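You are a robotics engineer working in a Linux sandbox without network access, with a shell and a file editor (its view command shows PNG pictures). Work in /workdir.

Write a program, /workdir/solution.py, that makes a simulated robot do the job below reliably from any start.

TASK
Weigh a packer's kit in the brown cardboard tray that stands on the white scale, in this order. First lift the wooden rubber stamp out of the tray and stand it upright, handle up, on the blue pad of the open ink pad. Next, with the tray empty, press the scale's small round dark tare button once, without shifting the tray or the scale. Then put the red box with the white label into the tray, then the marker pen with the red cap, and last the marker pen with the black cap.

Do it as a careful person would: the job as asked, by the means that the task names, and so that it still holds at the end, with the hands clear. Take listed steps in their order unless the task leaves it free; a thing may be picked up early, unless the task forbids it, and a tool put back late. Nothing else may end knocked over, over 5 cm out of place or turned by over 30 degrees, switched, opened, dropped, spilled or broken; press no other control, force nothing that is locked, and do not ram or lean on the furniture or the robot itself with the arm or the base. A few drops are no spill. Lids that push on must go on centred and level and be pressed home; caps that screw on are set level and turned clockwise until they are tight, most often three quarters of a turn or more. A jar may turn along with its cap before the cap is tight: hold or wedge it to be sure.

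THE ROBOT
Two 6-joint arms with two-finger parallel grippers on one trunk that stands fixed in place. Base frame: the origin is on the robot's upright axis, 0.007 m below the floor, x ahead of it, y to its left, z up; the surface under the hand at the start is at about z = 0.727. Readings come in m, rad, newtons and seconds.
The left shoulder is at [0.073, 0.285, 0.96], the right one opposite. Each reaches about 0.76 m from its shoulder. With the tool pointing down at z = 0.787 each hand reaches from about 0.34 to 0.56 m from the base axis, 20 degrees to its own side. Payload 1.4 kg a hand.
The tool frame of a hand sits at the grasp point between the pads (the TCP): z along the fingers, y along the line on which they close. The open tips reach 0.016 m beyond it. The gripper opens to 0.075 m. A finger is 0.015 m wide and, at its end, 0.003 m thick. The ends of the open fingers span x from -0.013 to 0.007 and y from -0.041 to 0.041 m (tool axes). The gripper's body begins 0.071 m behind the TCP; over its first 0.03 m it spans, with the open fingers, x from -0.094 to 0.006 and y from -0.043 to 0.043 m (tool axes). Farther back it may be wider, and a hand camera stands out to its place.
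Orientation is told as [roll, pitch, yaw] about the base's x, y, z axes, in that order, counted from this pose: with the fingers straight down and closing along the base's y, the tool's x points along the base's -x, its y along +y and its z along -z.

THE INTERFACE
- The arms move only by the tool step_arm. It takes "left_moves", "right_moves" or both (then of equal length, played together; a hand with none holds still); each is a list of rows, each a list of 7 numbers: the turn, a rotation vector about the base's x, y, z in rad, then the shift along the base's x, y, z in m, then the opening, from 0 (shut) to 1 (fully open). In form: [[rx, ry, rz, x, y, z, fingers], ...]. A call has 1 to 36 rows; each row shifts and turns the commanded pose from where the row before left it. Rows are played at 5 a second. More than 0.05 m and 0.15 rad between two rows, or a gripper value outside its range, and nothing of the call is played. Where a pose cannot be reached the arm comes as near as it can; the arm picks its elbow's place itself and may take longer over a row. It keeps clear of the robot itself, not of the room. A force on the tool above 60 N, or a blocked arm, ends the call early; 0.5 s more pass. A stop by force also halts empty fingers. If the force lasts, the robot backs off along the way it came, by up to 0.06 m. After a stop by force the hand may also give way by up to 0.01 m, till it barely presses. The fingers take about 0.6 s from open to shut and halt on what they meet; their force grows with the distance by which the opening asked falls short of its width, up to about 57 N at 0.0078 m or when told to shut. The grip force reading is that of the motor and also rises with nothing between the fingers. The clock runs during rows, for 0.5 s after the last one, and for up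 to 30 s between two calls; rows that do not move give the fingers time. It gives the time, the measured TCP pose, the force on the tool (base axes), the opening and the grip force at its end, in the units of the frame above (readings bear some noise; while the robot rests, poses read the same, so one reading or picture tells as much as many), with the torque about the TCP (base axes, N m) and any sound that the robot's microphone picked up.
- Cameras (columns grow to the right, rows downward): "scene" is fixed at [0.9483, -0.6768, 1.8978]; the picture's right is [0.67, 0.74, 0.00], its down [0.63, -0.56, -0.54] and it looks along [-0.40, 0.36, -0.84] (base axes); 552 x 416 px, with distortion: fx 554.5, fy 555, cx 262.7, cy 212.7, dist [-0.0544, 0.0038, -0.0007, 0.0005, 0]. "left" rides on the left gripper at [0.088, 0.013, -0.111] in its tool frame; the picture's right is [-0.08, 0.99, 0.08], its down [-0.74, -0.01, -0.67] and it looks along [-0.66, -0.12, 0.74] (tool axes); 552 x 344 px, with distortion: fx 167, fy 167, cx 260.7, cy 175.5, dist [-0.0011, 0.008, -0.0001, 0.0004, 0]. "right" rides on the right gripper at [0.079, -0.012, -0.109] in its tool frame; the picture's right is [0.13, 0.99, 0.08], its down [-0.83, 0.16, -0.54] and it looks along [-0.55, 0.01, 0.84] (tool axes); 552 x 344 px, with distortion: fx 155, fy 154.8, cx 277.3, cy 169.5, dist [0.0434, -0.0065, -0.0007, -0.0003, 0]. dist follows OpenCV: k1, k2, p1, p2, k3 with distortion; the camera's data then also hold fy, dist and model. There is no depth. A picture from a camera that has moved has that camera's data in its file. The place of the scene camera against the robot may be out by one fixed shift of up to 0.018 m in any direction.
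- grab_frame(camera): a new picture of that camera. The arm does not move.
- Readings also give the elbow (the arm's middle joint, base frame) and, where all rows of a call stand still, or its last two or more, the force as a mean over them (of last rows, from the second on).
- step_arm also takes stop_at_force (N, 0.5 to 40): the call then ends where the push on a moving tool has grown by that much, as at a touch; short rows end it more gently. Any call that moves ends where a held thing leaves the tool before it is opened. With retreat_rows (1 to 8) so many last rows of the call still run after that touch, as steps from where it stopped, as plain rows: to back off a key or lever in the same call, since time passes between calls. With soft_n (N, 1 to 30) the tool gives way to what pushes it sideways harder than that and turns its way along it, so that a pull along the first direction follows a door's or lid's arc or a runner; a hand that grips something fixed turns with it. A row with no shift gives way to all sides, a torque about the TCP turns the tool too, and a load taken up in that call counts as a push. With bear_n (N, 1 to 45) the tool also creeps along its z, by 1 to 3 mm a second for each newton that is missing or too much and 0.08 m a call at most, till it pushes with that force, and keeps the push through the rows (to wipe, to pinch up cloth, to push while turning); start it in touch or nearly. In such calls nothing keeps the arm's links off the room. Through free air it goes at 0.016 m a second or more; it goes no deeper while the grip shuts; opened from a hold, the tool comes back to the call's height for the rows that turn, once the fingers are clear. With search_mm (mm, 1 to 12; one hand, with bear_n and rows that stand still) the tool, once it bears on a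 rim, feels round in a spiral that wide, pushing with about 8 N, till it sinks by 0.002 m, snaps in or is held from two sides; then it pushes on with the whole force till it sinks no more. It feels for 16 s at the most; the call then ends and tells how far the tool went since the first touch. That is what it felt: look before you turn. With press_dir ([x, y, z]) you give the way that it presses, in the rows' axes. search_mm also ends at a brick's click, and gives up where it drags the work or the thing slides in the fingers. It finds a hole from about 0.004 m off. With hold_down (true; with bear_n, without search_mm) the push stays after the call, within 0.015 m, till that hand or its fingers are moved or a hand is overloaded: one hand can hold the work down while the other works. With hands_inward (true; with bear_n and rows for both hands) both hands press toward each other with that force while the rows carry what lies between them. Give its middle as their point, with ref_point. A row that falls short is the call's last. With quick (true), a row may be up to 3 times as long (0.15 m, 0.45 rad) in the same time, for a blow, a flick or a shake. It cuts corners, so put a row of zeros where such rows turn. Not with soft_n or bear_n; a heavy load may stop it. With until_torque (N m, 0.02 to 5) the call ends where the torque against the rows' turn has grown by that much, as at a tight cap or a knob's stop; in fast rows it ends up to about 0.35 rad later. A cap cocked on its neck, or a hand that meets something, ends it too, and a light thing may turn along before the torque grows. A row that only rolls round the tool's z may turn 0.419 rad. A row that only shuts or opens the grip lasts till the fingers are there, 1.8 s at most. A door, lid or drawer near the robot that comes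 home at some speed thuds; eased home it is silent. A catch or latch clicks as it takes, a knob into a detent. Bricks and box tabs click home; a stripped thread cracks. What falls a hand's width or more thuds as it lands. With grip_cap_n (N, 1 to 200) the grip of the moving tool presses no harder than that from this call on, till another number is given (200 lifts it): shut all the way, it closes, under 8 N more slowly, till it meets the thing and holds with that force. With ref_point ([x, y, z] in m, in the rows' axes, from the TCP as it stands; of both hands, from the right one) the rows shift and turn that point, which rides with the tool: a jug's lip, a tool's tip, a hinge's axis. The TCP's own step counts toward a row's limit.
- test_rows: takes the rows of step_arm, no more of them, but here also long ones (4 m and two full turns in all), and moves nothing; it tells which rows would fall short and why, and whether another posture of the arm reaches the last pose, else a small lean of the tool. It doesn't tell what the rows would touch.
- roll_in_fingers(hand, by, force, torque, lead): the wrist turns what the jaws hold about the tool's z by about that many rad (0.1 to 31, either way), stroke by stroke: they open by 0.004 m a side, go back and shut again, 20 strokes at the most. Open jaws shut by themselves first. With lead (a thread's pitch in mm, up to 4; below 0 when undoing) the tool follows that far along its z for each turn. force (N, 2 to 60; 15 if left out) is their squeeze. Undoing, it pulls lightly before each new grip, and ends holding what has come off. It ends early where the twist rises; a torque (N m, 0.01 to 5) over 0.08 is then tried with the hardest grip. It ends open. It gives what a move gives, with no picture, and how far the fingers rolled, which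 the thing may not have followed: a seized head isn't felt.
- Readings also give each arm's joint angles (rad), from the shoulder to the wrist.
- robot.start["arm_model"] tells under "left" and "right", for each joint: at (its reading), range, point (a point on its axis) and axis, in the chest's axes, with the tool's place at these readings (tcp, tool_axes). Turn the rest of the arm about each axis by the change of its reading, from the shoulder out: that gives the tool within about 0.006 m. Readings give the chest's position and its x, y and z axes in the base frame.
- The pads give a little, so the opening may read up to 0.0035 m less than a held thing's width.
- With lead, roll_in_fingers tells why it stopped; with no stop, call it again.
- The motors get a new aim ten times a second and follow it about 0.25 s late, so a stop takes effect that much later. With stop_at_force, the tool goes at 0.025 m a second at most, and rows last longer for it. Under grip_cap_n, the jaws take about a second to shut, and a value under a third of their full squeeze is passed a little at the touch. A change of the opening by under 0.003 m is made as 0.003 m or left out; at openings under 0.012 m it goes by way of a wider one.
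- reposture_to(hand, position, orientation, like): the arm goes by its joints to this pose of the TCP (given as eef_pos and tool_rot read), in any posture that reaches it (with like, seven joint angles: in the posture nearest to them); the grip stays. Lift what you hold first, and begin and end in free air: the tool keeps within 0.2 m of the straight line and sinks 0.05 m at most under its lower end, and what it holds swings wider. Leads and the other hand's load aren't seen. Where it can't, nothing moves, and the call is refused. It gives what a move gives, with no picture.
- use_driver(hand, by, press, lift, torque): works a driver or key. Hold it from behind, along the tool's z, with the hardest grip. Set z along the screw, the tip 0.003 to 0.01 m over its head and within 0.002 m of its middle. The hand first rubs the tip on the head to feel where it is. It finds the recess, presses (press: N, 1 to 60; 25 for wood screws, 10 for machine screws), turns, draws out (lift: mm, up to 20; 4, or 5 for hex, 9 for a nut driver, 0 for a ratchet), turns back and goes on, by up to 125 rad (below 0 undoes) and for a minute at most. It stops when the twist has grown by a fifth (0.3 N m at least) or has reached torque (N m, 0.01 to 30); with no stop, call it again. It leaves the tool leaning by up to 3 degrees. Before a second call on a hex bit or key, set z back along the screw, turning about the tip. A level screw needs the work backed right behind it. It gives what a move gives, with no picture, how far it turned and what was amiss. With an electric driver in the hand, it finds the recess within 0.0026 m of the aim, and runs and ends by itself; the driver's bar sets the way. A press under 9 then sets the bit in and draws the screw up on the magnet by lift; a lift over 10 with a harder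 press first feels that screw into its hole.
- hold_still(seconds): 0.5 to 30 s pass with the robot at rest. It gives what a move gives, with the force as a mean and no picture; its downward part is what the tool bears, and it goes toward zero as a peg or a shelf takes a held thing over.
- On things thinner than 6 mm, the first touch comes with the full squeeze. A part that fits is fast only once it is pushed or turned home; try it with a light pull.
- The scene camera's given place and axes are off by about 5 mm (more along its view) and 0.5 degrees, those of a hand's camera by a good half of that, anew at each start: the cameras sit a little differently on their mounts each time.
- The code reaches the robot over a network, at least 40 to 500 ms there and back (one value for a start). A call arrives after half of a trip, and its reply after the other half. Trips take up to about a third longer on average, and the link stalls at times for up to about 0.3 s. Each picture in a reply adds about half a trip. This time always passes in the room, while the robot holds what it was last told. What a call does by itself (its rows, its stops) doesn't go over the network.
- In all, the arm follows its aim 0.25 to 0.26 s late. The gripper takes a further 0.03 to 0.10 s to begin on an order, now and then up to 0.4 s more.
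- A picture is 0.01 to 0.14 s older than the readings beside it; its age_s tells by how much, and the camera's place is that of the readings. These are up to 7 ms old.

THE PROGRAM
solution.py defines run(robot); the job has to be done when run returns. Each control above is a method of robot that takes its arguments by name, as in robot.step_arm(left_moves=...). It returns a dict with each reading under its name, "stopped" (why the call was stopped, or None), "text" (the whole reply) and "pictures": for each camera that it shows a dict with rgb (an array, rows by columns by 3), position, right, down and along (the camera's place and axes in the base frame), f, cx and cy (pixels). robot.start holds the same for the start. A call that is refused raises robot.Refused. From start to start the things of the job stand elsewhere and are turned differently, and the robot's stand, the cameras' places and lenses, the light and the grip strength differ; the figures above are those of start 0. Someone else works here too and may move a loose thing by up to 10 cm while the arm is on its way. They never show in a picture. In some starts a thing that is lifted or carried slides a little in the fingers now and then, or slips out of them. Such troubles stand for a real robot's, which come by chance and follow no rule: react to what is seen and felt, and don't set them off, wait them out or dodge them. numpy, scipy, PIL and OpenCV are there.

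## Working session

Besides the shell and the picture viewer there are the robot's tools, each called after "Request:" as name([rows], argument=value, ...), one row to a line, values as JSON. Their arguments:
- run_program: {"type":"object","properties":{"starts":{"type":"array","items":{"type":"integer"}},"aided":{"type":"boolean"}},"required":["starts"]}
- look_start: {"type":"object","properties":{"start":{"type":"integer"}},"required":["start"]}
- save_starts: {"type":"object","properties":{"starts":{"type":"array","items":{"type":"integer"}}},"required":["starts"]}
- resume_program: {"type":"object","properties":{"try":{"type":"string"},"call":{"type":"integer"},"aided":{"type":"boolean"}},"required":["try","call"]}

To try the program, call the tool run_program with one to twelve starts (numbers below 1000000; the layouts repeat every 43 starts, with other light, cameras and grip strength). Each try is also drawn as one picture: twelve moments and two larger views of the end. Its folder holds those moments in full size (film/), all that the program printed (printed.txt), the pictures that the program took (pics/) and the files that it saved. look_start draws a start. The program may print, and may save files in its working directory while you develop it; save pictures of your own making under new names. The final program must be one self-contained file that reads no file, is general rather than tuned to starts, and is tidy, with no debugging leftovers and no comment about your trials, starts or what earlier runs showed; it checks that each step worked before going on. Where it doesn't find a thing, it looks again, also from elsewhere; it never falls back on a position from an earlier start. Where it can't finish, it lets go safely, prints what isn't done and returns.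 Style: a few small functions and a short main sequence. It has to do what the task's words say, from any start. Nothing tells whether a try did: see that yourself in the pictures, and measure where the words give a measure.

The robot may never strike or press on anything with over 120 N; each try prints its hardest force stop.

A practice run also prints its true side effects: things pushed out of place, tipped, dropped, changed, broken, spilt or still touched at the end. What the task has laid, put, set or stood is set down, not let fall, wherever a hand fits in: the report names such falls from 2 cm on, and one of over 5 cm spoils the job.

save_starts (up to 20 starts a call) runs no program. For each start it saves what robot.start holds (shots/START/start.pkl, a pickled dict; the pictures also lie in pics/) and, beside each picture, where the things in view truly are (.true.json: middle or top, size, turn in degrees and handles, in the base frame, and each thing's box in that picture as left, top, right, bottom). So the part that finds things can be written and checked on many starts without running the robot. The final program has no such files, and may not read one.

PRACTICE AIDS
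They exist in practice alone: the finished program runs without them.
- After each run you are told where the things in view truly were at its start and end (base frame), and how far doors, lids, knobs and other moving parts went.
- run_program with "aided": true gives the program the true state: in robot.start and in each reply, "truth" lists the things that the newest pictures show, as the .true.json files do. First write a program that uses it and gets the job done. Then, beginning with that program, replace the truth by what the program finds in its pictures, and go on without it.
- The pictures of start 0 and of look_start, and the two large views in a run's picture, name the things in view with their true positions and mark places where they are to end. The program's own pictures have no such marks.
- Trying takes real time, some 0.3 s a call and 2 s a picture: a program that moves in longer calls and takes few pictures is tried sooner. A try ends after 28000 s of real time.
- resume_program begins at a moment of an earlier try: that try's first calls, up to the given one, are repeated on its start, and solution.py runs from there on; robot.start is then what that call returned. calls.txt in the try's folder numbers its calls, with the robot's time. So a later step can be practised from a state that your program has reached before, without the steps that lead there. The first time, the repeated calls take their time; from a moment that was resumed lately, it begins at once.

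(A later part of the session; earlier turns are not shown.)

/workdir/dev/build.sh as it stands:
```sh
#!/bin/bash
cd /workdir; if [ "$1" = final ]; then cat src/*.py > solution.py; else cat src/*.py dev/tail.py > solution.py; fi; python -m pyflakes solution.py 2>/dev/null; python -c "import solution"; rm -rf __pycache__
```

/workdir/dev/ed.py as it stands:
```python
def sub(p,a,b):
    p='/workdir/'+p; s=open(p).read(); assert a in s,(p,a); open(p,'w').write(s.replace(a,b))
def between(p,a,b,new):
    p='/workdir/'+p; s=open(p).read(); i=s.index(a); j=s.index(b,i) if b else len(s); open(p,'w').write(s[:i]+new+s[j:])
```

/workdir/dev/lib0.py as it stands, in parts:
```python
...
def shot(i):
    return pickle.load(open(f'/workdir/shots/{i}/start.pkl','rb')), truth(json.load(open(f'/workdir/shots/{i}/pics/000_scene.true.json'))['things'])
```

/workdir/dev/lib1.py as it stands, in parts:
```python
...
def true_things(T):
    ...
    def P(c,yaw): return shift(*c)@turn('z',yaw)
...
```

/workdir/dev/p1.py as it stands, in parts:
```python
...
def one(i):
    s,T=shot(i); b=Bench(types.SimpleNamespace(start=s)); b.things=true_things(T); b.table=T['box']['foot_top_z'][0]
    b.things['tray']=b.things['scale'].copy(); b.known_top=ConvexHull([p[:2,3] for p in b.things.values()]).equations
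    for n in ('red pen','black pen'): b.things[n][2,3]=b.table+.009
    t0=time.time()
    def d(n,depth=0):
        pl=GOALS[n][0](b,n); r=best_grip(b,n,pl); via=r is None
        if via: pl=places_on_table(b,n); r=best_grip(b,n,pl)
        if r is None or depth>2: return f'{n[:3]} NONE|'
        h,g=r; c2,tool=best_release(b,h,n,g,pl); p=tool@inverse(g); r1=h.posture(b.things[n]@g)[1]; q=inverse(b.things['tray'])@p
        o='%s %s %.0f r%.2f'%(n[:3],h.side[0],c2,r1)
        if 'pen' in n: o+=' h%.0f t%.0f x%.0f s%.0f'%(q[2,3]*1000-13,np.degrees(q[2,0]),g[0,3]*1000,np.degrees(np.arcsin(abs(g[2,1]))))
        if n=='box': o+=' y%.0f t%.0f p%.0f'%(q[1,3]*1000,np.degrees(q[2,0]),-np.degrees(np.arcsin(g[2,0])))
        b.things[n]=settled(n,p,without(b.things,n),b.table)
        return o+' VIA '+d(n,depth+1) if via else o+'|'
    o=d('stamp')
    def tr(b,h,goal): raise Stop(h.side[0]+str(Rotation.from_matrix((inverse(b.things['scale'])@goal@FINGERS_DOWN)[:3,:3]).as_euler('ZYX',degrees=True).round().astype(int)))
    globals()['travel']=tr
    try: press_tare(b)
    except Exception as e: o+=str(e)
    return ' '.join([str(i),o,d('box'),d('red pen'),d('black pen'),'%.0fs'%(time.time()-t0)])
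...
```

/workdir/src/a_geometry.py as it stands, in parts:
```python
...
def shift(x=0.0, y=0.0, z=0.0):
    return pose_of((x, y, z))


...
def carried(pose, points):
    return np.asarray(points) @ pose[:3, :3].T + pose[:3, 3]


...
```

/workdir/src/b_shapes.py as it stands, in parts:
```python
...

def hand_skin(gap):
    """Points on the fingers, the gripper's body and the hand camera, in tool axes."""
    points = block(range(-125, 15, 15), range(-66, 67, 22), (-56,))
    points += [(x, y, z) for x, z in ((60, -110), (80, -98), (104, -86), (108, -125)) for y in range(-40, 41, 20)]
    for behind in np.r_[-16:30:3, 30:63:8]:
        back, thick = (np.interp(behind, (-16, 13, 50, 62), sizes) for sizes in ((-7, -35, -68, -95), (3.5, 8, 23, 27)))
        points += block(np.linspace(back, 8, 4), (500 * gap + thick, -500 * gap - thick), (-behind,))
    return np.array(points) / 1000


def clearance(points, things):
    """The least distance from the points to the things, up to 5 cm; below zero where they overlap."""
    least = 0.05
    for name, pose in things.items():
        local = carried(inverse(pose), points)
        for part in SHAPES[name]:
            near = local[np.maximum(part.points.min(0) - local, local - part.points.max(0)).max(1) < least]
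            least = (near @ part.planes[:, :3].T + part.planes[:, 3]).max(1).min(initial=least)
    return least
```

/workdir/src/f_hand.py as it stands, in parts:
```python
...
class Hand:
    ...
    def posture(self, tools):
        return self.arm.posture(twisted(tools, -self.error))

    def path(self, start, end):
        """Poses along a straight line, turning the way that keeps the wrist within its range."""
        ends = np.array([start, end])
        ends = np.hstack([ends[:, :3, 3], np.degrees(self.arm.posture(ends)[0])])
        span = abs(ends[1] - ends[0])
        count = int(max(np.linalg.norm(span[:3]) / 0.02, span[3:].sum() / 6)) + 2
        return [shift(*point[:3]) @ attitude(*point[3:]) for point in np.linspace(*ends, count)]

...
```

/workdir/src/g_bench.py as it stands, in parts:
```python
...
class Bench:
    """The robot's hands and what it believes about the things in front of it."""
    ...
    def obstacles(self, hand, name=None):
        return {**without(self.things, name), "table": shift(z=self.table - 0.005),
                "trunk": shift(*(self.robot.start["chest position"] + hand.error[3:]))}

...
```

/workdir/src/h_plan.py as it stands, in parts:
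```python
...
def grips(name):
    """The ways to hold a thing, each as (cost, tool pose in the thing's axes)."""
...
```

```bash
cd /workdir/dev; export OMP_NUM_THREADS=1 OPENBLAS_NUM_THREADS=1; sed -i "s/globals()\['travel'\]=tr/sys.modules['lib1'].travel=tr/" p1.py; python p1.py 0 43 | cut -d'|' -f2 | cut -d']' -f1 | xargs; cat > /tmp/q.py <<'E'
import sys; sys.path.insert(0,'/workdir/dev')
from lib1 import *
import types
for i in (15,58,35):
    s,T=shot(i); b=Bench(types.SimpleNamespace(start=s)); b.things=true_things(T); b.table=T['box']['foot_top_z'][0]
    print({n:(p[:2,3].round(3),round(np.degrees(np.arctan2(p[1,0],p[0,0])))) for n,p in b.things.items()})
    n='black pen' if i!=35 else 'red pen'; b.things[n][2,3]=b.table+.009
    c,H=zip(*grips(n))
    for h in b.hands:
        t=b.things[n]@np.array(H); r=h.posture(t)[1]; r2=h.posture(shift(z=.06)@t)[1]; k=np.argsort(-np.minimum(r,r2))[:4]
        print(h.side,r[k].round(2),r2[k].round(2),[round(clearance(carried(t[j],hand_skin(.028)),b.obstacles(h,n))*1000,1) for j in k])
E
python /tmp/q.py
```

```text
r[-150 0 0 l[-165 0 0 r[-15 0 0 r[-15 0 0 r[-150 0 0 r[-15 0 0 r[-150 0 0 r[-15 0 0 l[-150 0 0 r[-150 0 0 l[-150 0 0 r[-15 0 0 r[-15 0 0 r[-15 0 0 l[-150 0 0 l[-15 0 0 r[-15 0 0 r[-150 0 0 r[-15 0 0 r[-15 0 0 r[-15 0 0 r[-15 0 0 r[-15 0 0 r[-150 0 0 r[-15 0 0 l[-150 0 0 l[-150 0 0 r[-150 0 0 r[-150 0 0 r[-15 0 0 r[-150 0 0 r[-15 0 0 l[-150 0 0 l[-15 0 0 r[-15 0 0 r[-15 0 0 r[-150 0 0 r[-15 0 0 l[-150 0 0 r[-15 0 0 r[-150 0 0 r[-150 0 0 r[-15 0 0
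{'tray': (array([0.477, 0.029]), 49), 'scale': (array([0.477, 0.029]), 49), 'ink pad': (array([0.53 , 0.242]), -10), 'stamp': (array([0.477, 0.029]), 49), 'box': (array([ 0.239, -0.147]), 109), 'red pen': (array([ 0.554, -0.253]), 65), 'black pen': (array([0.694, 0.005]), 145)}
left [0.27 0.25 0.21 0.14] [0.29 0.25 0.19 0.11] [np.float64(-1.7), np.float64(-1.3), np.float64(-1.1), np.float64(-1.3)]
right [0.51 0.42 0.4  0.3 ] [0.54 0.43 0.43 0.33] [np.float64(-1.7), np.float64(-0.2), np.float64(-1.7), np.float64(-1.7)]
{'tray': (array([0.477, 0.029]), 49), 'scale': (array([0.477, 0.029]), 49), 'ink pad': (array([0.53 , 0.242]), -10), 'stamp': (array([0.477, 0.029]), 49), 'box': (array([ 0.239, -0.147]), 109), 'red pen': (array([ 0.554, -0.253]), 65), 'black pen': (array([0.694, 0.005]), 145)}
left [0.27 0.25 0.21 0.14] [0.29 0.25 0.19 0.11] [np.float64(-1.7), np.float64(-1.3), np.float64(-1.1), np.float64(-1.3)]
right [0.51 0.42 0.4  0.3 ] [0.53 0.43 0.43 0.33] [np.float64(-1.7), np.float64(-0.2), np.float64(-1.7), np.float64(-1.7)]
{'tray': (array([ 0.55 , -0.045]), 82), 'scale': (array([ 0.55 , -0.045]), 82), 'ink pad': (array([0.401, 0.211]), -111), 'stamp': (array([ 0.55 , -0.045]), 82), 'box': (array([ 0.393, -0.266]), -20), 'red pen': (array([ 0.794, -0.307]), 52), 'black pen': (array([0.669, 0.193]), 75)}
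left [-3.47 -3.47 -3.48 -3.48] [-3.46 -3.46 -3.46 -3.46] [np.float64(1.4), np.float64(1.4), np.float64(1.4), np.float64(1.5)]
right [0.26 0.1  0.1  0.08] [0.3  0.13 0.14 0.08] [np.float64(-1.7), np.float64(1.3), np.float64(-1.7), np.float64(-10.5)]
```

Request:
look_start(start=15)

```text
time_s: 0.0
left_eef_pos: [0.306, 0.1311, 0.9877]
left_tool_rot: [-0.007, 0.004, 0.002]
left_force: [0.4, 0.3, -0.2]
left_wrist_torque: [-0.02, 0.01, -0.01]
left_finger_gap: 0.0749
left_grip_force: 0.2
left_joint angles: [0.524, 0.243, 0.0, 1.522, 1.377, 1.562, 0.525]
left_elbow: [0.1319, 0.2579, 1.2159]
right_eef_pos: [0.3167, -0.108, 0.9878]
right_tool_rot: [-0.002, -0.007, 0.002]
right_force: [0.1, -0.4, -0.3]
right_wrist_torque: [0.02, 0.0, 0.01]
right_finger_gap: 0.0749
right_grip_force: 0.1
right_joint angles: [0.571, 0.323, 0.0, 1.415, 1.396, 1.576, 0.569]
right_elbow: [0.1469, -0.2438, 1.2099]
chest position: [0.0001, 0.0001, 0.96]
chest axes: [[1.0, 0.0, 0.0], [0.0, 1.0, 0.0], [0.0, 0.0, 1.0]]
pictures: runs/011_start15/pics/000_scene.png, runs/011_start15/pics/000_right.png, runs/011_start15/pics/000_left.png
```

View /workdir/runs/011_start15/pics/000_scene.png

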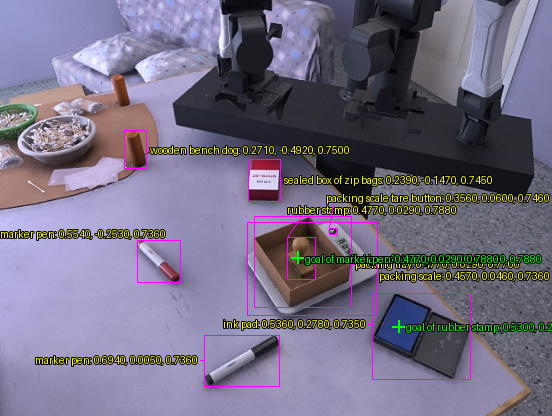

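```bash
cd /workdir/dev; export OMP_NUM_THREADS=1 OPENBLAS_NUM_THREADS=1; cat > /tmp/q.py <<'E'
import sys; sys.path.insert(0,'/workdir/dev')
from lib1 import *
import types
for i in (15,):
    s,T=shot(i); b=Bench(types.SimpleNamespace(start=s)); b.things=true_things(T); b.table=T['box']['foot_top_z'][0]
    n='black pen' if i!=35 else 'red pen'; b.things[n][2,3]=b.table+.009
    c,H=zip(*grips(n)); P=list(product((0,-20,20,-45,45),(0,180),(0, 12, -12, 24, -24, 34, -34, 42, -42),range(-20,41,10)))
    for h in b.hands:
        t=b.things[n]@np.array(H); r=h.posture(t)[1]; r2=h.posture(shift(z=.06)@t)[1]; r=np.minimum(r,r2); k=np.argsort(-r)[:(r>0).sum()]
        for j in k: print(h.side,P[j],r[j].round(2),{m:round(float(clearance(carried(t[j],hand_skin(.028)),{m:p}))*1000,1) for m,p in b.obstacles(h,n).items() if m in('table','scale','ink pad','tray')})
E
python /tmp/q.py
```

```text
left (45, 180, 42, 40) 0.27 {'tray': -1.1, 'scale': -1.6, 'ink pad': 50.0, 'table': -1.7}
left (45, 180, 34, 40) 0.25 {'tray': -1.3, 'scale': 0.3, 'ink pad': 50.0, 'table': 1.8}
left (45, 180, 24, 40) 0.19 {'tray': -1.1, 'scale': 0.2, 'ink pad': 50.0, 'table': 2.8}
left (45, 180, 12, 40) 0.11 {'tray': -0.2, 'scale': -1.3, 'ink pad': 50.0, 'table': 4.0}
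left (45, 180, 0, 40) 0.01 {'tray': 0.2, 'scale': -0.2, 'ink pad': 42.6, 'table': 6.4}
right (45, 180, 42, 40) 0.51 {'tray': -1.1, 'scale': -1.6, 'ink pad': 50.0, 'table': -1.7}
right (45, 180, 42, 30) 0.42 {'tray': 3.6, 'scale': 0.8, 'ink pad': 50.0, 'table': 1.3}
right (20, 180, 42, 40) 0.4 {'tray': 1.5, 'scale': -1.6, 'ink pad': 50.0, 'table': -1.7}
right (0, 180, 42, 40) 0.3 {'tray': -0.9, 'scale': -1.6, 'ink pad': 50.0, 'table': -1.7}
right (20, 180, 42, 30) 0.29 {'tray': 1.9, 'scale': 0.8, 'ink pad': 50.0, 'table': 1.3}
right (45, 180, 34, 40) 0.27 {'tray': -1.3, 'scale': 0.3, 'ink pad': 50.0, 'table': 1.8}
right (45, 180, 42, 20) 0.26 {'tray': 5.0, 'scale': 10.2, 'ink pad': 50.0, 'table': 1.4}
right (45, 0, -42, -20) 0.21 {'tray': 0.0, 'scale': -2.5, 'ink pad': 50.0, 'table': -10.5}
right (-20, 180, 42, 40) 0.2 {'tray': 4.4, 'scale': -1.6, 'ink pad': 50.0, 'table': -1.7}
right (45, 0, -34, -20) 0.18 {'tray': -1.0, 'scale': -2.1, 'ink pad': 50.0, 'table': -2.1}
right (0, 180, 42, 30) 0.18 {'tray': -0.8, 'scale': 0.8, 'ink pad': 50.0, 'table': 1.3}
right (20, 0, -42, -20) 0.18 {'tray': 0.3, 'scale': -1.9, 'ink pad': 50.0, 'table': -10.5}
right (45, 0, -42, -10) 0.17 {'tray': -1.1, 'scale': -1.6, 'ink pad': 50.0, 'table': 1.7}
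right (20, 180, 34, 40) 0.16 {'tray': -0.5, 'scale': 0.3, 'ink pad': 50.0, 'table': 1.8}
right (0, 0, -42, -20) 0.16 {'tray': 0.3, 'scale': -1.9, 'ink pad': 50.0, 'table': -10.5}
right (45, 180, 34, 30) 0.15 {'tray': -1.4, 'scale': -0.2, 'ink pad': 50.0, 'table': 2.0}
right (20, 0, -42, -10) 0.14 {'tray': -0.3, 'scale': -1.6, 'ink pad': 50.0, 'table': 1.7}
right (-20, 0, -42, -20) 0.13 {'tray': 4.1, 'scale': -1.9, 'ink pad': 50.0, 'table': -10.5}
right (45, 0, -42, 0) 0.12 {'tray': -1.4, 'scale': -0.3, 'ink pad': 50.0, 'table': 1.7}
right (0, 0, -42, -10) 0.11 {'tray': 1.6, 'scale': -1.6, 'ink pad': 50.0, 'table': 1.7}
right (20, 180, 42, 20) 0.11 {'tray': 0.6, 'scale': 10.2, 'ink pad': 50.0, 'table': 1.4}
right (45, 0, -34, -10) 0.11 {'tray': -0.5, 'scale': -2.2, 'ink pad': 50.0, 'table': 2.4}
right (20, 0, -42, 0) 0.09 {'tray': 0.3, 'scale': -0.3, 'ink pad': 50.0, 'table': 1.7}
right (20, 0, -34, -20) 0.08 {'tray': -1.2, 'scale': -1.7, 'ink pad': 50.0, 'table': -2.1}
right (0, 180, 34, 40) 0.07 {'tray': -1.2, 'scale': 0.3, 'ink pad': 50.0, 'table': 1.8}
right (-20, 180, 42, 30) 0.06 {'tray': 4.4, 'scale': 0.8, 'ink pad': 50.0, 'table': 1.3}
right (-45, 180, 42, 40) 0.06 {'tray': 0.3, 'scale': -1.6, 'ink pad': 50.0, 'table': -1.7}
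right (45, 0, -42, 10) 0.05 {'tray': 3.4, 'scale': 8.2, 'ink pad': 50.0, 'table': 1.5}
right (-20, 0, -42, -10) 0.04 {'tray': 9.9, 'scale': -1.6, 'ink pad': 50.0, 'table': 1.7}
right (0, 0, -42, 0) 0.04 {'tray': -1.4, 'scale': -0.3, 'ink pad': 50.0, 'table': 1.7}
right (20, 180, 34, 30) 0.02 {'tray': 0.2, 'scale': -0.2, 'ink pad': 50.0, 'table': 2.0}
right (45, 180, 42, 10) 0.02 {'tray': 7.2, 'scale': 25.7, 'ink pad': 50.0, 'table': 1.5}
```

```bash
cd /workdir/dev; export OMP_NUM_THREADS=1 OPENBLAS_NUM_THREADS=1; python - <<'E'
from ed import *
between('src/b_shapes.py','def hand_skin','def clearance','''def hand_skin(gap):
    """Points along the edges of the fingers, the gripper's body and the hand camera, in tool axes."""
    wide = max(500 * gap + 28, 50)
    corners = [[(x, y * wide, -62) for x, y in ((10, -1), (10, 1), (-110, 1), (-110, -1), (10, -1), (-110, 1))],
               [(x, y, z) for x, y, z in ((60, -40, -110), (104, -40, -86), (104, 40, -86), (60, 40, -110))],
               [(x, y, z) for x, y, z in ((104, -40, -86), (108, -40, -125), (108, 40, -125), (104, 40, -86))]]
    for side, share in product((1, -1), np.linspace(0, 1, 4)):
        corners.append([(8 - share * broad, side * (500 * gap + thick), z)
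                        for z, broad, thick in ((16, 15, 3.5), (-13, 43, 8), (-50, 76, 23), (-62, 103, 27))])
    return np.vstack([np.linspace(a, b, int(np.linalg.norm(np.subtract(a, b)) / 4) + 2)
                      for line in corners for a, b in zip(line, line[1:])]) / 1000


''')
sub('src/b_shapes.py','[(x, y, z) for x, y, z in ((60, -40, -110), (104, -40, -86), (104, 40, -86), (60, 40, -110))]','[(60, -40, -110), (104, -40, -86), (104, 40, -86), (60, 40, -110)]')
sub('src/b_shapes.py','[(x, y, z) for x, y, z in ((104, -40, -86), (108, -40, -125), (108, 40, -125), (104, 40, -86))]','[(104, -40, -86), (108, -40, -125), (108, 40, -125), (104, 40, -86)]')
E
python p1.py 0 43 | grep -E "NONE|VIA|s34|s42"; ./build.sh
```

```text
0 sta r 1 r0.68|r[-90   0   0] box r 1 r0.64 y15 t0 p-0| red r 2 r0.24 h12 t0 x0 s12| bla r 5 r0.26 h21 t0 x-4 s34| 3s
13 sta r 1 r0.84|r[-90   0   0] box r 1 r0.60 y15 t0 p-0| red r 4 r0.10 h18 t-0 x-18 s12| bla l 6 r0.31 h24 t0 x1 s34| 3s
15 sta l 1 r0.70|l[-90   0   0] box l 2 r0.27 y15 t-0 p35| red r 2 r0.93 h9 t-0 x1 s12| bla r 12 r0.04 h33 t16 x0 s42| 1s
28 sta l 1 r0.48|r[-90   0   0] box r 2 r0.80 y15 t0 p-10| red r 12 r0.10 h18 t16 x19 s42| bla l 6 r0.25 h21 t0 x50 s12| 1s
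35 sta l 1 r0.60|r[-90   0   0] box r 2 r0.57 y15 t-0 p25| red r 4 r0.05 h9 t-8 x-50 s34| bla l 7 r0.26 h24 t0 x-4 s24| 4s
```

Request:
run_program(starts=[0,2,3,5,6,8])

```text
start 0: the program ran to its end; ended at 350 s after 205 calls; force stops 0; side effects: none; picture: runs/012_start0/film.png
truly, at the start (base frame, m): rubber stamp middle [0.422, -0.249, 0.788], turned 85.0 degrees; ink pad top [0.493, -0.004, 0.741], turned 35.0 degrees; packing scale tare button middle [0.306, -0.295, 0.746], slid to -0.0 (shut 0.0, open 0.002); sealed box of zip bags middle [0.337, -0.469, 0.744], turned -38.0 degrees; packing tray middle [0.422, -0.249, 0.77], turned 85.0 degrees; marker pen middle [0.61, -0.459, 0.736], turned 92.0 degrees; marker pen middle [0.675, -0.068, 0.736], turned -72.0 degrees; packing scale middle [0.396, -0.247, 0.736], turned -95.0 degrees; ink pad middle [0.472, 0.026, 0.735], turned 35.0 degrees
truly, at the end (base frame, m): rubber stamp middle [0.495, -0.005, 0.78], turned 35.0 degrees; ink pad top [0.493, -0.004, 0.741], turned 35.0 degrees; packing scale tare button middle [0.306, -0.295, 0.746], slid to -0.0 (shut 0.0, open 0.002); sealed box of zip bags middle [0.41, -0.246, 0.766], turned -5.0 degrees; packing tray middle [0.425, -0.248, 0.77], turned 85.0 degrees; marker pen middle [0.478, -0.252, 0.757], turned 87.0 degrees; marker pen middle [0.453, -0.251, 0.757], turned -93.0 degrees; packing scale middle [0.396, -0.247, 0.736], turned -95.0 degrees; wooden bench dog middle [0.581, -0.676, 0.75], turned 84.0 degrees
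truly, parts that move: packing scale tare button slides from 0 (shut) to 2 (open) mm: -0 at the start, -0 to 1.2 on the way, -0 at the end
While bringing the box: the box cannot be set down as it is held
Done.
calls 205 robot time 343.8 cpu 54

start 2: the program ran to its end; ended at 389 s after 197 calls; force stops 0; side effects: bag box broken; picture: runs/012_start2/film.png
truly, at the start (base frame, m): rubber stamp middle [0.34, 0.005, 0.779], turned 101.0 degrees; ink pad top [0.285, 0.239, 0.732], turned 90.0 degrees; packing scale tare button middle [0.24, -0.07, 0.737], slid to -0.0 (shut 0.0, open 0.002); sealed box of zip bags middle [0.326, -0.212, 0.736], turned -92.0 degrees; packing tray middle [0.34, 0.005, 0.761], turned 101.0 degrees; marker pen middle [0.645, -0.18, 0.727], turned -100.0 degrees; marker pen middle [0.438, 0.267, 0.727], turned -138.0 degrees; packing scale middle [0.315, 0.0, 0.727], turned -79.0 degrees; ink pad middle [0.249, 0.239, 0.726], turned 90.0 degrees
truly, at the end (base frame, m): rubber stamp middle [0.286, 0.238, 0.771], turned 90.0 degrees; ink pad top [0.285, 0.239, 0.732], turned 90.0 degrees; packing scale tare button middle [0.24, -0.07, 0.737], slid to -0.0 (shut 0.0, open 0.002); sealed box of zip bags middle [0.372, -0.179, 0.736], turned 0.0 degrees; packing tray middle [0.341, 0.007, 0.761], turned 100.0 degrees; marker pen middle [0.645, -0.18, 0.727], turned -100.0 degrees; marker pen middle [0.438, 0.267, 0.727], turned -138.0 degrees; ink pad middle [0.249, 0.239, 0.726], turned 90.0 degrees
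truly, parts that move: packing scale tare button slides from 0 (shut) to 2 (open) mm: -0 at the start, -0 to 1.1 on the way, -0 at the end
While bringing the box: the load is slipping out of the fingers
While bringing the box: the box has moved
While bringing the box: the box has moved
While bringing the box: the fingers did not get down round the box
While bringing the box: the fingers did not get down round the box
While bringing the box: the fingers did not get down round the box
While bringing the box: the fingers did not get down round the box
Giving up: the box has not got to the tray
Not done: put the box into the tray; put the red pen into the tray; put the black pen into the tray; check the result
calls 197 robot time 388.9 cpu 91

start 3: the program ran to its end; ended at 325 s after 178 calls; force stops 0; side effects: none; picture: runs/012_start3/film.png
truly, at the start (base frame, m): rubber stamp middle [0.383, 0.04, 0.772], turned 98.0 degrees; ink pad top [0.305, 0.244, 0.725], turned -13.0 degrees; packing scale tare button middle [0.28, -0.031, 0.73], slid to -0.0 (shut 0.0, open 0.002); sealed box of zip bags middle [0.366, -0.219, 0.728], turned 136.0 degrees; packing tray middle [0.383, 0.04, 0.754], turned 98.0 degrees; marker pen middle [0.574, -0.187, 0.72], turned 158.0 degrees; marker pen middle [0.488, 0.357, 0.72], turned -15.0 degrees; ink pad middle [0.313, 0.279, 0.719], turned -13.0 degrees; packing scale middle [0.357, 0.036, 0.72], turned -82.0 degrees
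truly, at the end (base frame, m): rubber stamp middle [0.305, 0.244, 0.764], turned 167.0 degrees; ink pad top [0.305, 0.244, 0.725], turned -13.0 degrees; packing scale tare button middle [0.28, -0.031, 0.73], slid to -0.0 (shut 0.0, open 0.002); sealed box of zip bags middle [0.364, 0.036, 0.75], turned -172.0 degrees; packing tray middle [0.379, 0.039, 0.754], turned 99.0 degrees; marker pen middle [0.42, 0.042, 0.742], turned -81.0 degrees; marker pen middle [0.419, 0.047, 0.759], turned -81.0 degrees; ink pad middle [0.313, 0.279, 0.719], turned -13.0 degrees
truly, parts that move: packing scale tare button slides from 0 (shut) to 2 (open) mm: -0 at the start, -0 to 1.1 on the way, -0 at the end
Done.
calls 178 robot time 310.0 cpu 71

start 5: the program ran to its end; ended at 463 s after 211 calls; force stops 0; side effects: none; picture: runs/012_start5/film.png
truly, at the start (base frame, m): rubber stamp middle [0.396, 0.027, 0.771], turned 87.0 degrees; ink pad top [0.432, 0.247, 0.724], turned 118.0 degrees; packing scale tare button middle [0.281, -0.022, 0.729], slid to -0.0 (shut 0.0, open 0.002); sealed box of zip bags middle [0.356, -0.237, 0.728], turned 24.0 degrees; packing tray middle [0.396, 0.027, 0.753], turned 87.0 degrees; marker pen middle [0.61, -0.243, 0.719], turned -34.0 degrees; marker pen middle [0.547, 0.345, 0.719], turned 173.0 degrees; packing scale middle [0.37, 0.028, 0.719], turned -93.0 degrees; ink pad middle [0.4, 0.23, 0.718], turned 118.0 degrees
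truly, at the end (base frame, m): rubber stamp middle [0.433, 0.246, 0.763], turned 118.0 degrees; ink pad top [0.432, 0.247, 0.724], turned 118.0 degrees; packing scale tare button middle [0.281, -0.022, 0.729], slid to -0.0 (shut 0.0, open 0.002); sealed box of zip bags middle [0.381, 0.028, 0.75], turned 177.0 degrees; packing tray middle [0.396, 0.027, 0.753], turned 87.0 degrees; marker pen middle [0.61, -0.243, 0.719], turned -34.0 degrees; marker pen middle [0.547, 0.345, 0.719], turned 173.0 degrees; ink pad middle [0.4, 0.23, 0.718], turned 118.0 degrees; wooden bench dog middle [0.643, -0.559, 0.733], turned 89.0 degrees
truly, parts that move: packing scale tare button slides from 0 (shut) to 2 (open) mm: -0 at the start, -0 to 1.4 on the way, -0 at the end
While bringing the box: the box has moved
While bringing the red pen: the right hand's camera does not show the red pen
While bringing the red pen: the right hand's camera does not show the red pen
While bringing the red pen: the right hand's camera does not show the red pen
While bringing the red pen: the right hand's camera does not show the red pen
While bringing the red pen: the right hand's camera does not show the red pen
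While bringing the red pen: the right hand's camera does not show the red pen
While bringing the red pen: the right hand's camera does not show the red pen
Giving up: the red pen has not got to the tray
Not done: put the red pen into the tray; put the black pen into the tray; check the result
calls 211 robot time 463.1 cpu 148

start 6: the program ran to its end; ended at 422 s after 214 calls; force stops 0; side effects: none; picture: runs/012_start6/film.png
truly, at the start (base frame, m): rubber stamp middle [0.438, -0.108, 0.778], turned 97.0 degrees; ink pad top [0.432, 0.176, 0.731], turned 47.0 degrees; packing scale tare button middle [0.333, -0.177, 0.736], slid to -0.0 (shut 0.0, open 0.002); sealed box of zip bags middle [0.456, -0.385, 0.735], turned 12.0 degrees; packing tray middle [0.438, -0.108, 0.76], turned 97.0 degrees; marker pen middle [0.664, -0.333, 0.726], turned -103.0 degrees; marker pen middle [0.65, 0.101, 0.726], turned -138.0 degrees; packing scale middle [0.412, -0.112, 0.726], turned -83.0 degrees; ink pad middle [0.406, 0.201, 0.725], turned 47.0 degrees
truly, at the end (base frame, m): rubber stamp middle [0.431, 0.176, 0.77], turned 47.0 degrees; ink pad top [0.432, 0.176, 0.731], turned 47.0 degrees; packing scale tare button middle [0.333, -0.177, 0.736], slid to -0.0 (shut 0.0, open 0.002); sealed box of zip bags middle [0.451, -0.111, 0.757], turned 9.0 degrees; packing tray middle [0.44, -0.114, 0.76], turned 100.0 degrees; marker pen middle [0.4, -0.12, 0.748], turned 99.0 degrees; marker pen middle [0.405, -0.124, 0.766], turned 96.0 degrees; ink pad middle [0.406, 0.201, 0.725], turned 47.0 degrees; wooden bench dog middle [0.614, -0.548, 0.74], turned 88.0 degrees; packing scale middle [0.412, -0.112, 0.726], turned -83.0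 degrees
truly, parts that move: packing scale tare button slides from 0 (shut) to 2 (open) mm: -0 at the start, -0 to 0.7 on the way, -0 at the end
Done.
calls 214 robot time 416.6 cpu 104

start 8: the program ran to its end; ended at 453 s after 236 calls; force stops 0; side effects: none; picture: runs/012_start8/film.png
truly, at the start (base frame, m): rubber stamp middle [0.438, 0.05, 0.786], turned 85.0 degrees; ink pad top [0.383, 0.232, 0.739], turned -96.0 degrees; packing scale tare button middle [0.322, 0.004, 0.744], slid to -0.0 (shut 0.0, open 0.002); sealed box of zip bags middle [0.481, -0.216, 0.743], turned -98.0 degrees; packing tray middle [0.438, 0.05, 0.768], turned 85.0 degrees; marker pen middle [0.588, -0.136, 0.734], turned 80.0 degrees; marker pen middle [0.664, 0.171, 0.734], turned -6.0 degrees; ink pad middle [0.419, 0.228, 0.733], turned -96.0 degrees; packing scale middle [0.412, 0.052, 0.734], turned -95.0 degrees
truly, at the end (base frame, m): rubber stamp middle [0.382, 0.232, 0.778], turned 83.0 degrees; ink pad top [0.383, 0.232, 0.739], turned -96.0 degrees; packing scale tare button middle [0.322, 0.004, 0.744], slid to -0.0 (shut 0.0, open 0.002); sealed box of zip bags middle [0.423, 0.052, 0.765], turned -4.0 degrees; packing tray middle [0.436, 0.05, 0.768], turned 86.0 degrees; marker pen middle [0.49, 0.049, 0.755], turned 87.0 degrees; marker pen middle [0.468, 0.052, 0.755], turned -94.0 degrees; ink pad middle [0.419, 0.228, 0.733], turned -96.0 degrees
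truly, parts that move: packing scale tare button slides from 0 (shut) to 2 (open) mm: -0 at the start, -0 to 1 on the way, -0 at the end
Done.
calls 236 robot time 441.3 cpu 77
```

```bash
cd /workdir && ls && wc -l src/*.py dev/*.py && cat src/a_geometry.py src/b_shapes.py
```

```text
dev
looks
pics
runs
shots
solution.py
src
start0
view
    54 src/a_geometry.py
   114 src/b_shapes.py
   131 src/c_view.py
   104 src/d_find.py
    45 src/e_kin.py
   104 src/f_hand.py
   184 src/g_bench.py
   141 src/h_plan.py
   234 src/i_job.py
    67 dev/calib.py
     3 dev/calib2.py
    28 dev/calib3.py
    23 dev/calib4.py
    33 dev/calib5.py
    26 dev/calib6.py
    11 dev/calls.py
    20 dev/dump.py
    19 dev/e1.py
    24 dev/e2.py
    11 dev/e3.py
    21 dev/e4.py
    15 dev/e5.py
     4 dev/ed.py
    27 dev/exphead.py
    47 dev/exphead2.py
    22 dev/fr.py
    13 dev/fr2.py
    26 dev/hs.py
    26 dev/lb.py
    29 dev/lib0.py
    34 dev/lib1.py
    25 dev/lm.py
    21 dev/ls.py
     5 dev/mont.py
    26 dev/p1.py
    27 dev/replay.py
     7 dev/summ.py
    10 dev/summ2.py
    52 dev/tail.py
    12 dev/tile.py
  1825 total
"""Weigh a packer's kit: stamp onto the ink pad, tare, then box and pens into the tray."""
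from contextlib import suppress
from functools import lru_cache
from itertools import product

import cv2
import numpy as np
from scipy.ndimage import gaussian_filter1d
from scipy.spatial import ConvexHull
from scipy.spatial.transform import Rotation

# ---------------------------------------------------------------- poses (4 x 4, metres)

UP = np.array([0.0, 0.0, 1.0])
FINGERS_DOWN = np.diag([-1.0, 1.0, -1.0, 1.0])


def pose_of(position=(0, 0, 0), axes=np.eye(3)):
    pose = np.eye(4)
    pose[:3, :3], pose[:3, 3] = axes, position
    return pose


def shift(x=0.0, y=0.0, z=0.0):
    return pose_of((x, y, z))


def turn(axes, degrees):
    return pose_of(axes=Rotation.from_euler(axes, degrees, degrees=True).as_matrix())


def inverse(pose):
    return np.linalg.inv(pose)


def carried(pose, points):
    return np.asarray(points) @ pose[:3, :3].T + pose[:3, 3]


def unit(vectors):
    return vectors / (np.linalg.norm(vectors, axis=-1, keepdims=True) + 1e-12)


def twist_between(start, end):
    """Rotation vector and shift, in base axes, that lead from one pose to the other."""
    spin = Rotation.from_matrix(end[:3, :3] @ start[:3, :3].T).as_rotvec()
    return np.concatenate([spin, end[:3, 3] - start[:3, 3]])


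def twisted(poses, twist):
    moved = np.array(poses)
    moved[..., :3, :3] = Rotation.from_rotvec(twist[:3]).as_matrix() @ moved[..., :3, :3]
    moved[..., :3, 3] += twist[3:]
    return moved

# ---------------------------------------------------------------- what the things look like

# Colours as multiples of the table's red, green and blue.
COLOURS = {"table": (1.0, 1.0, 1.0), "white": (1.35, 1.38, 1.26), "dark": (0.35, 0.35, 0.35),
           "red": (1.1, 0.42, 0.43), "blue": (0.35, 0.5, 0.82), "brown": (0.65, 0.5, 0.32),
           "wood": (0.9, 0.7, 0.42), "shaded wood": (0.45, 0.32, 0.19)}
COLOUR_NAMES = list(COLOURS)
PALETTE = np.array(list(COLOURS.values()))


class Part:
    """A convex piece of one colour, given by its corner points in millimetres."""

    def __init__(self, colour, points, trust=1.0):
        hull = ConvexHull(np.asarray(points, float) / 1000)
        self.colour, self.trust = COLOUR_NAMES.index(colour), trust
        self.points = hull.points[hull.vertices]
        self.planes = np.unique(hull.equations.round(7), axis=0)
        self.facets = hull.points[hull.simplices]


def block(xs, ys, zs):
    return list(product(xs, ys, zs))


def lathe(profile, x=0, y=0, sides=16):
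    """Points of an upright round body from its (height, radius) pairs."""
    angles = np.arange(sides) * 2 * np.pi / sides
    return np.array([(x + r * np.cos(a), y + r * np.sin(a), z) for z, r in profile for a in angles])


def pen_parts(colour):
    pieces = [(colour, [(-67.5, 8), (-60, 8)], 0.7), ("white", [(-60, 8.5), (18, 8.5)], 0.5),
              (colour, [(18, 9.4), (64, 9.6), (67.3, 6.7)], 1.0)]
    return [Part(c, lathe(profile)[:, [2, 0, 1]], trust) for c, profile, trust in pieces]


def finger_parts(side):
    """One finger in tool axes, with its gripping face at y = 0."""
    sections = [(12.8, -4.5, -0.6, 2.0), (-13.3, -27, 0.1, 6.4), (-50, -59, 2.5, 21.5), (-68, -90, 2, 26)]
    rings = [block((back, 8), (side * inner, side * outer), (z,)) for z, back, inner, outer in sections]
    return [Part("dark", a + b, trust) for a, b, trust in zip(rings, rings[1:], (1, 1, 0))]


SHAPES = {
    "scale": [Part("white", np.vstack([lathe([(-6, 20), (0, 20)], x, y, 24)
                                       for x in (-65, 65) for y in (-64, 116)]), 0.4),
              Part("dark", lathe([(0, 9), (1.5, 9)], -56, 112))],
    "tray": [Part("brown", block(xs, ys, zs)) for xs, ys, zs in [
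        ((-75, 75), (-65, 65), (0, 3)),
        ((-75, -72), (-65, 65), (0, 50)), ((72, 75), (-65, 65), (0, 50)),
        ((-75, 75), (-65, -62), (0, 50)), ((-75, 75), (62, 65), (0, 50))]],
    "stamp": [Part("shaded wood", block((-29, 29), (-13, 13), (-39, -36)), 0),
              Part("shaded wood", block((-30.5, 30.5), (-14.5, 14.5), (-36, -23.1)), 0.15),
              Part("wood", block((-30.5, 30.5), (-14.5, 14.5), (-23.2, -23)), 0.5),
              Part("shaded wood", lathe([(-23, 7.5), (10, 9)]), 0.1),
              Part("wood", lathe([(23 + 16.3 * np.sin(a), 16.3 * np.cos(a)) for a in np.linspace(-1.1, 1.4, 7)]), 0.3)],
    "ink pad": [Part("dark", block((-55, 55), (-36, 36), (-14, -0.2)), 0.3),
                Part("dark", block((-55, 55), (36, 108.5), (-14, -7)), 0.3),
                Part("blue", block((-50.3, 50.3), (-31.4, 31.4), (-1, 0)))],
    "box": [Part("red", block((-35, 35), (-60, 60), (-17.5, 16.9))),
            Part("white", block((-35, 35), (-60, 14.7), (16.8, 17)))],
    "red pen": pen_parts("red"),
    "black pen": pen_parts("dark"),
    "finger +": finger_parts(1),
    "finger -": finger_parts(-1),
    "palm": [Part("dark", block((-94, 8), (-50, 50), (-150, -60)), 0)],
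    "trunk": [Part("dark", block((-100, 160), (-440, 440), (-400, -75)), 0)],
    "table": [Part("table", block((-2000, 2000), (-2000, 2000), (-500, 0)), 0)],
}

TO_CARRY = ("stamp", "box", "red pen", "black pen")


def without(things, name):
    return {other: pose for other, pose in things.items() if other != name}


@lru_cache
def skin(name):
    """Points spread over a thing's edges and faces."""
    facets = np.vstack([part.facets for part in SHAPES[name]])
    points = np.linspace(facets, np.roll(facets, 1, 1), 30).reshape(-1, 3)
    return points[np.unique((points / 0.006).round(), axis=0, return_index=True)[1]]


def core(name, pose):
    """Some hundred points well inside a thing's outline."""
    return carried(pose, 0.6 * skin(name)[::len(skin(name)) // 150 + 1])


def hand_skin(gap):
    """Points along the edges of the fingers, the gripper's body and the hand camera, in tool axes."""
    wide = max(500 * gap + 28, 50)
    corners = [[(x, y * wide, -62) for x, y in ((10, -1), (10, 1), (-110, 1), (-110, -1), (10, -1), (-110, 1))],
               [(60, -40, -110), (104, -40, -86), (104, 40, -86), (60, 40, -110)],
               [(104, -40, -86), (108, -40, -125), (108, 40, -125), (104, 40, -86)]]
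    for side, share in product((1, -1), np.linspace(0, 1, 4)):
        corners.append([(8 - share * broad, side * (500 * gap + thick), z)
                        for z, broad, thick in ((16, 15, 3.5), (-13, 43, 8), (-50, 76, 23), (-62, 103, 27))])
    return np.vstack([np.linspace(a, b, int(np.linalg.norm(np.subtract(a, b)) / 4) + 2)
                      for line in corners for a, b in zip(line, line[1:])]) / 1000


def clearance(points, things):
    """The least distance from the points to the things, up to 5 cm; below zero where they overlap."""
    least = 0.05
    for name, pose in things.items():
        local = carried(inverse(pose), points)
        for part in SHAPES[name]:
            near = local[np.maximum(part.points.min(0) - local, local - part.points.max(0)).max(1) < least]
            least = (near @ part.planes[:, :3].T + part.planes[:, 3]).max(1).min(initial=least)
    return least
```

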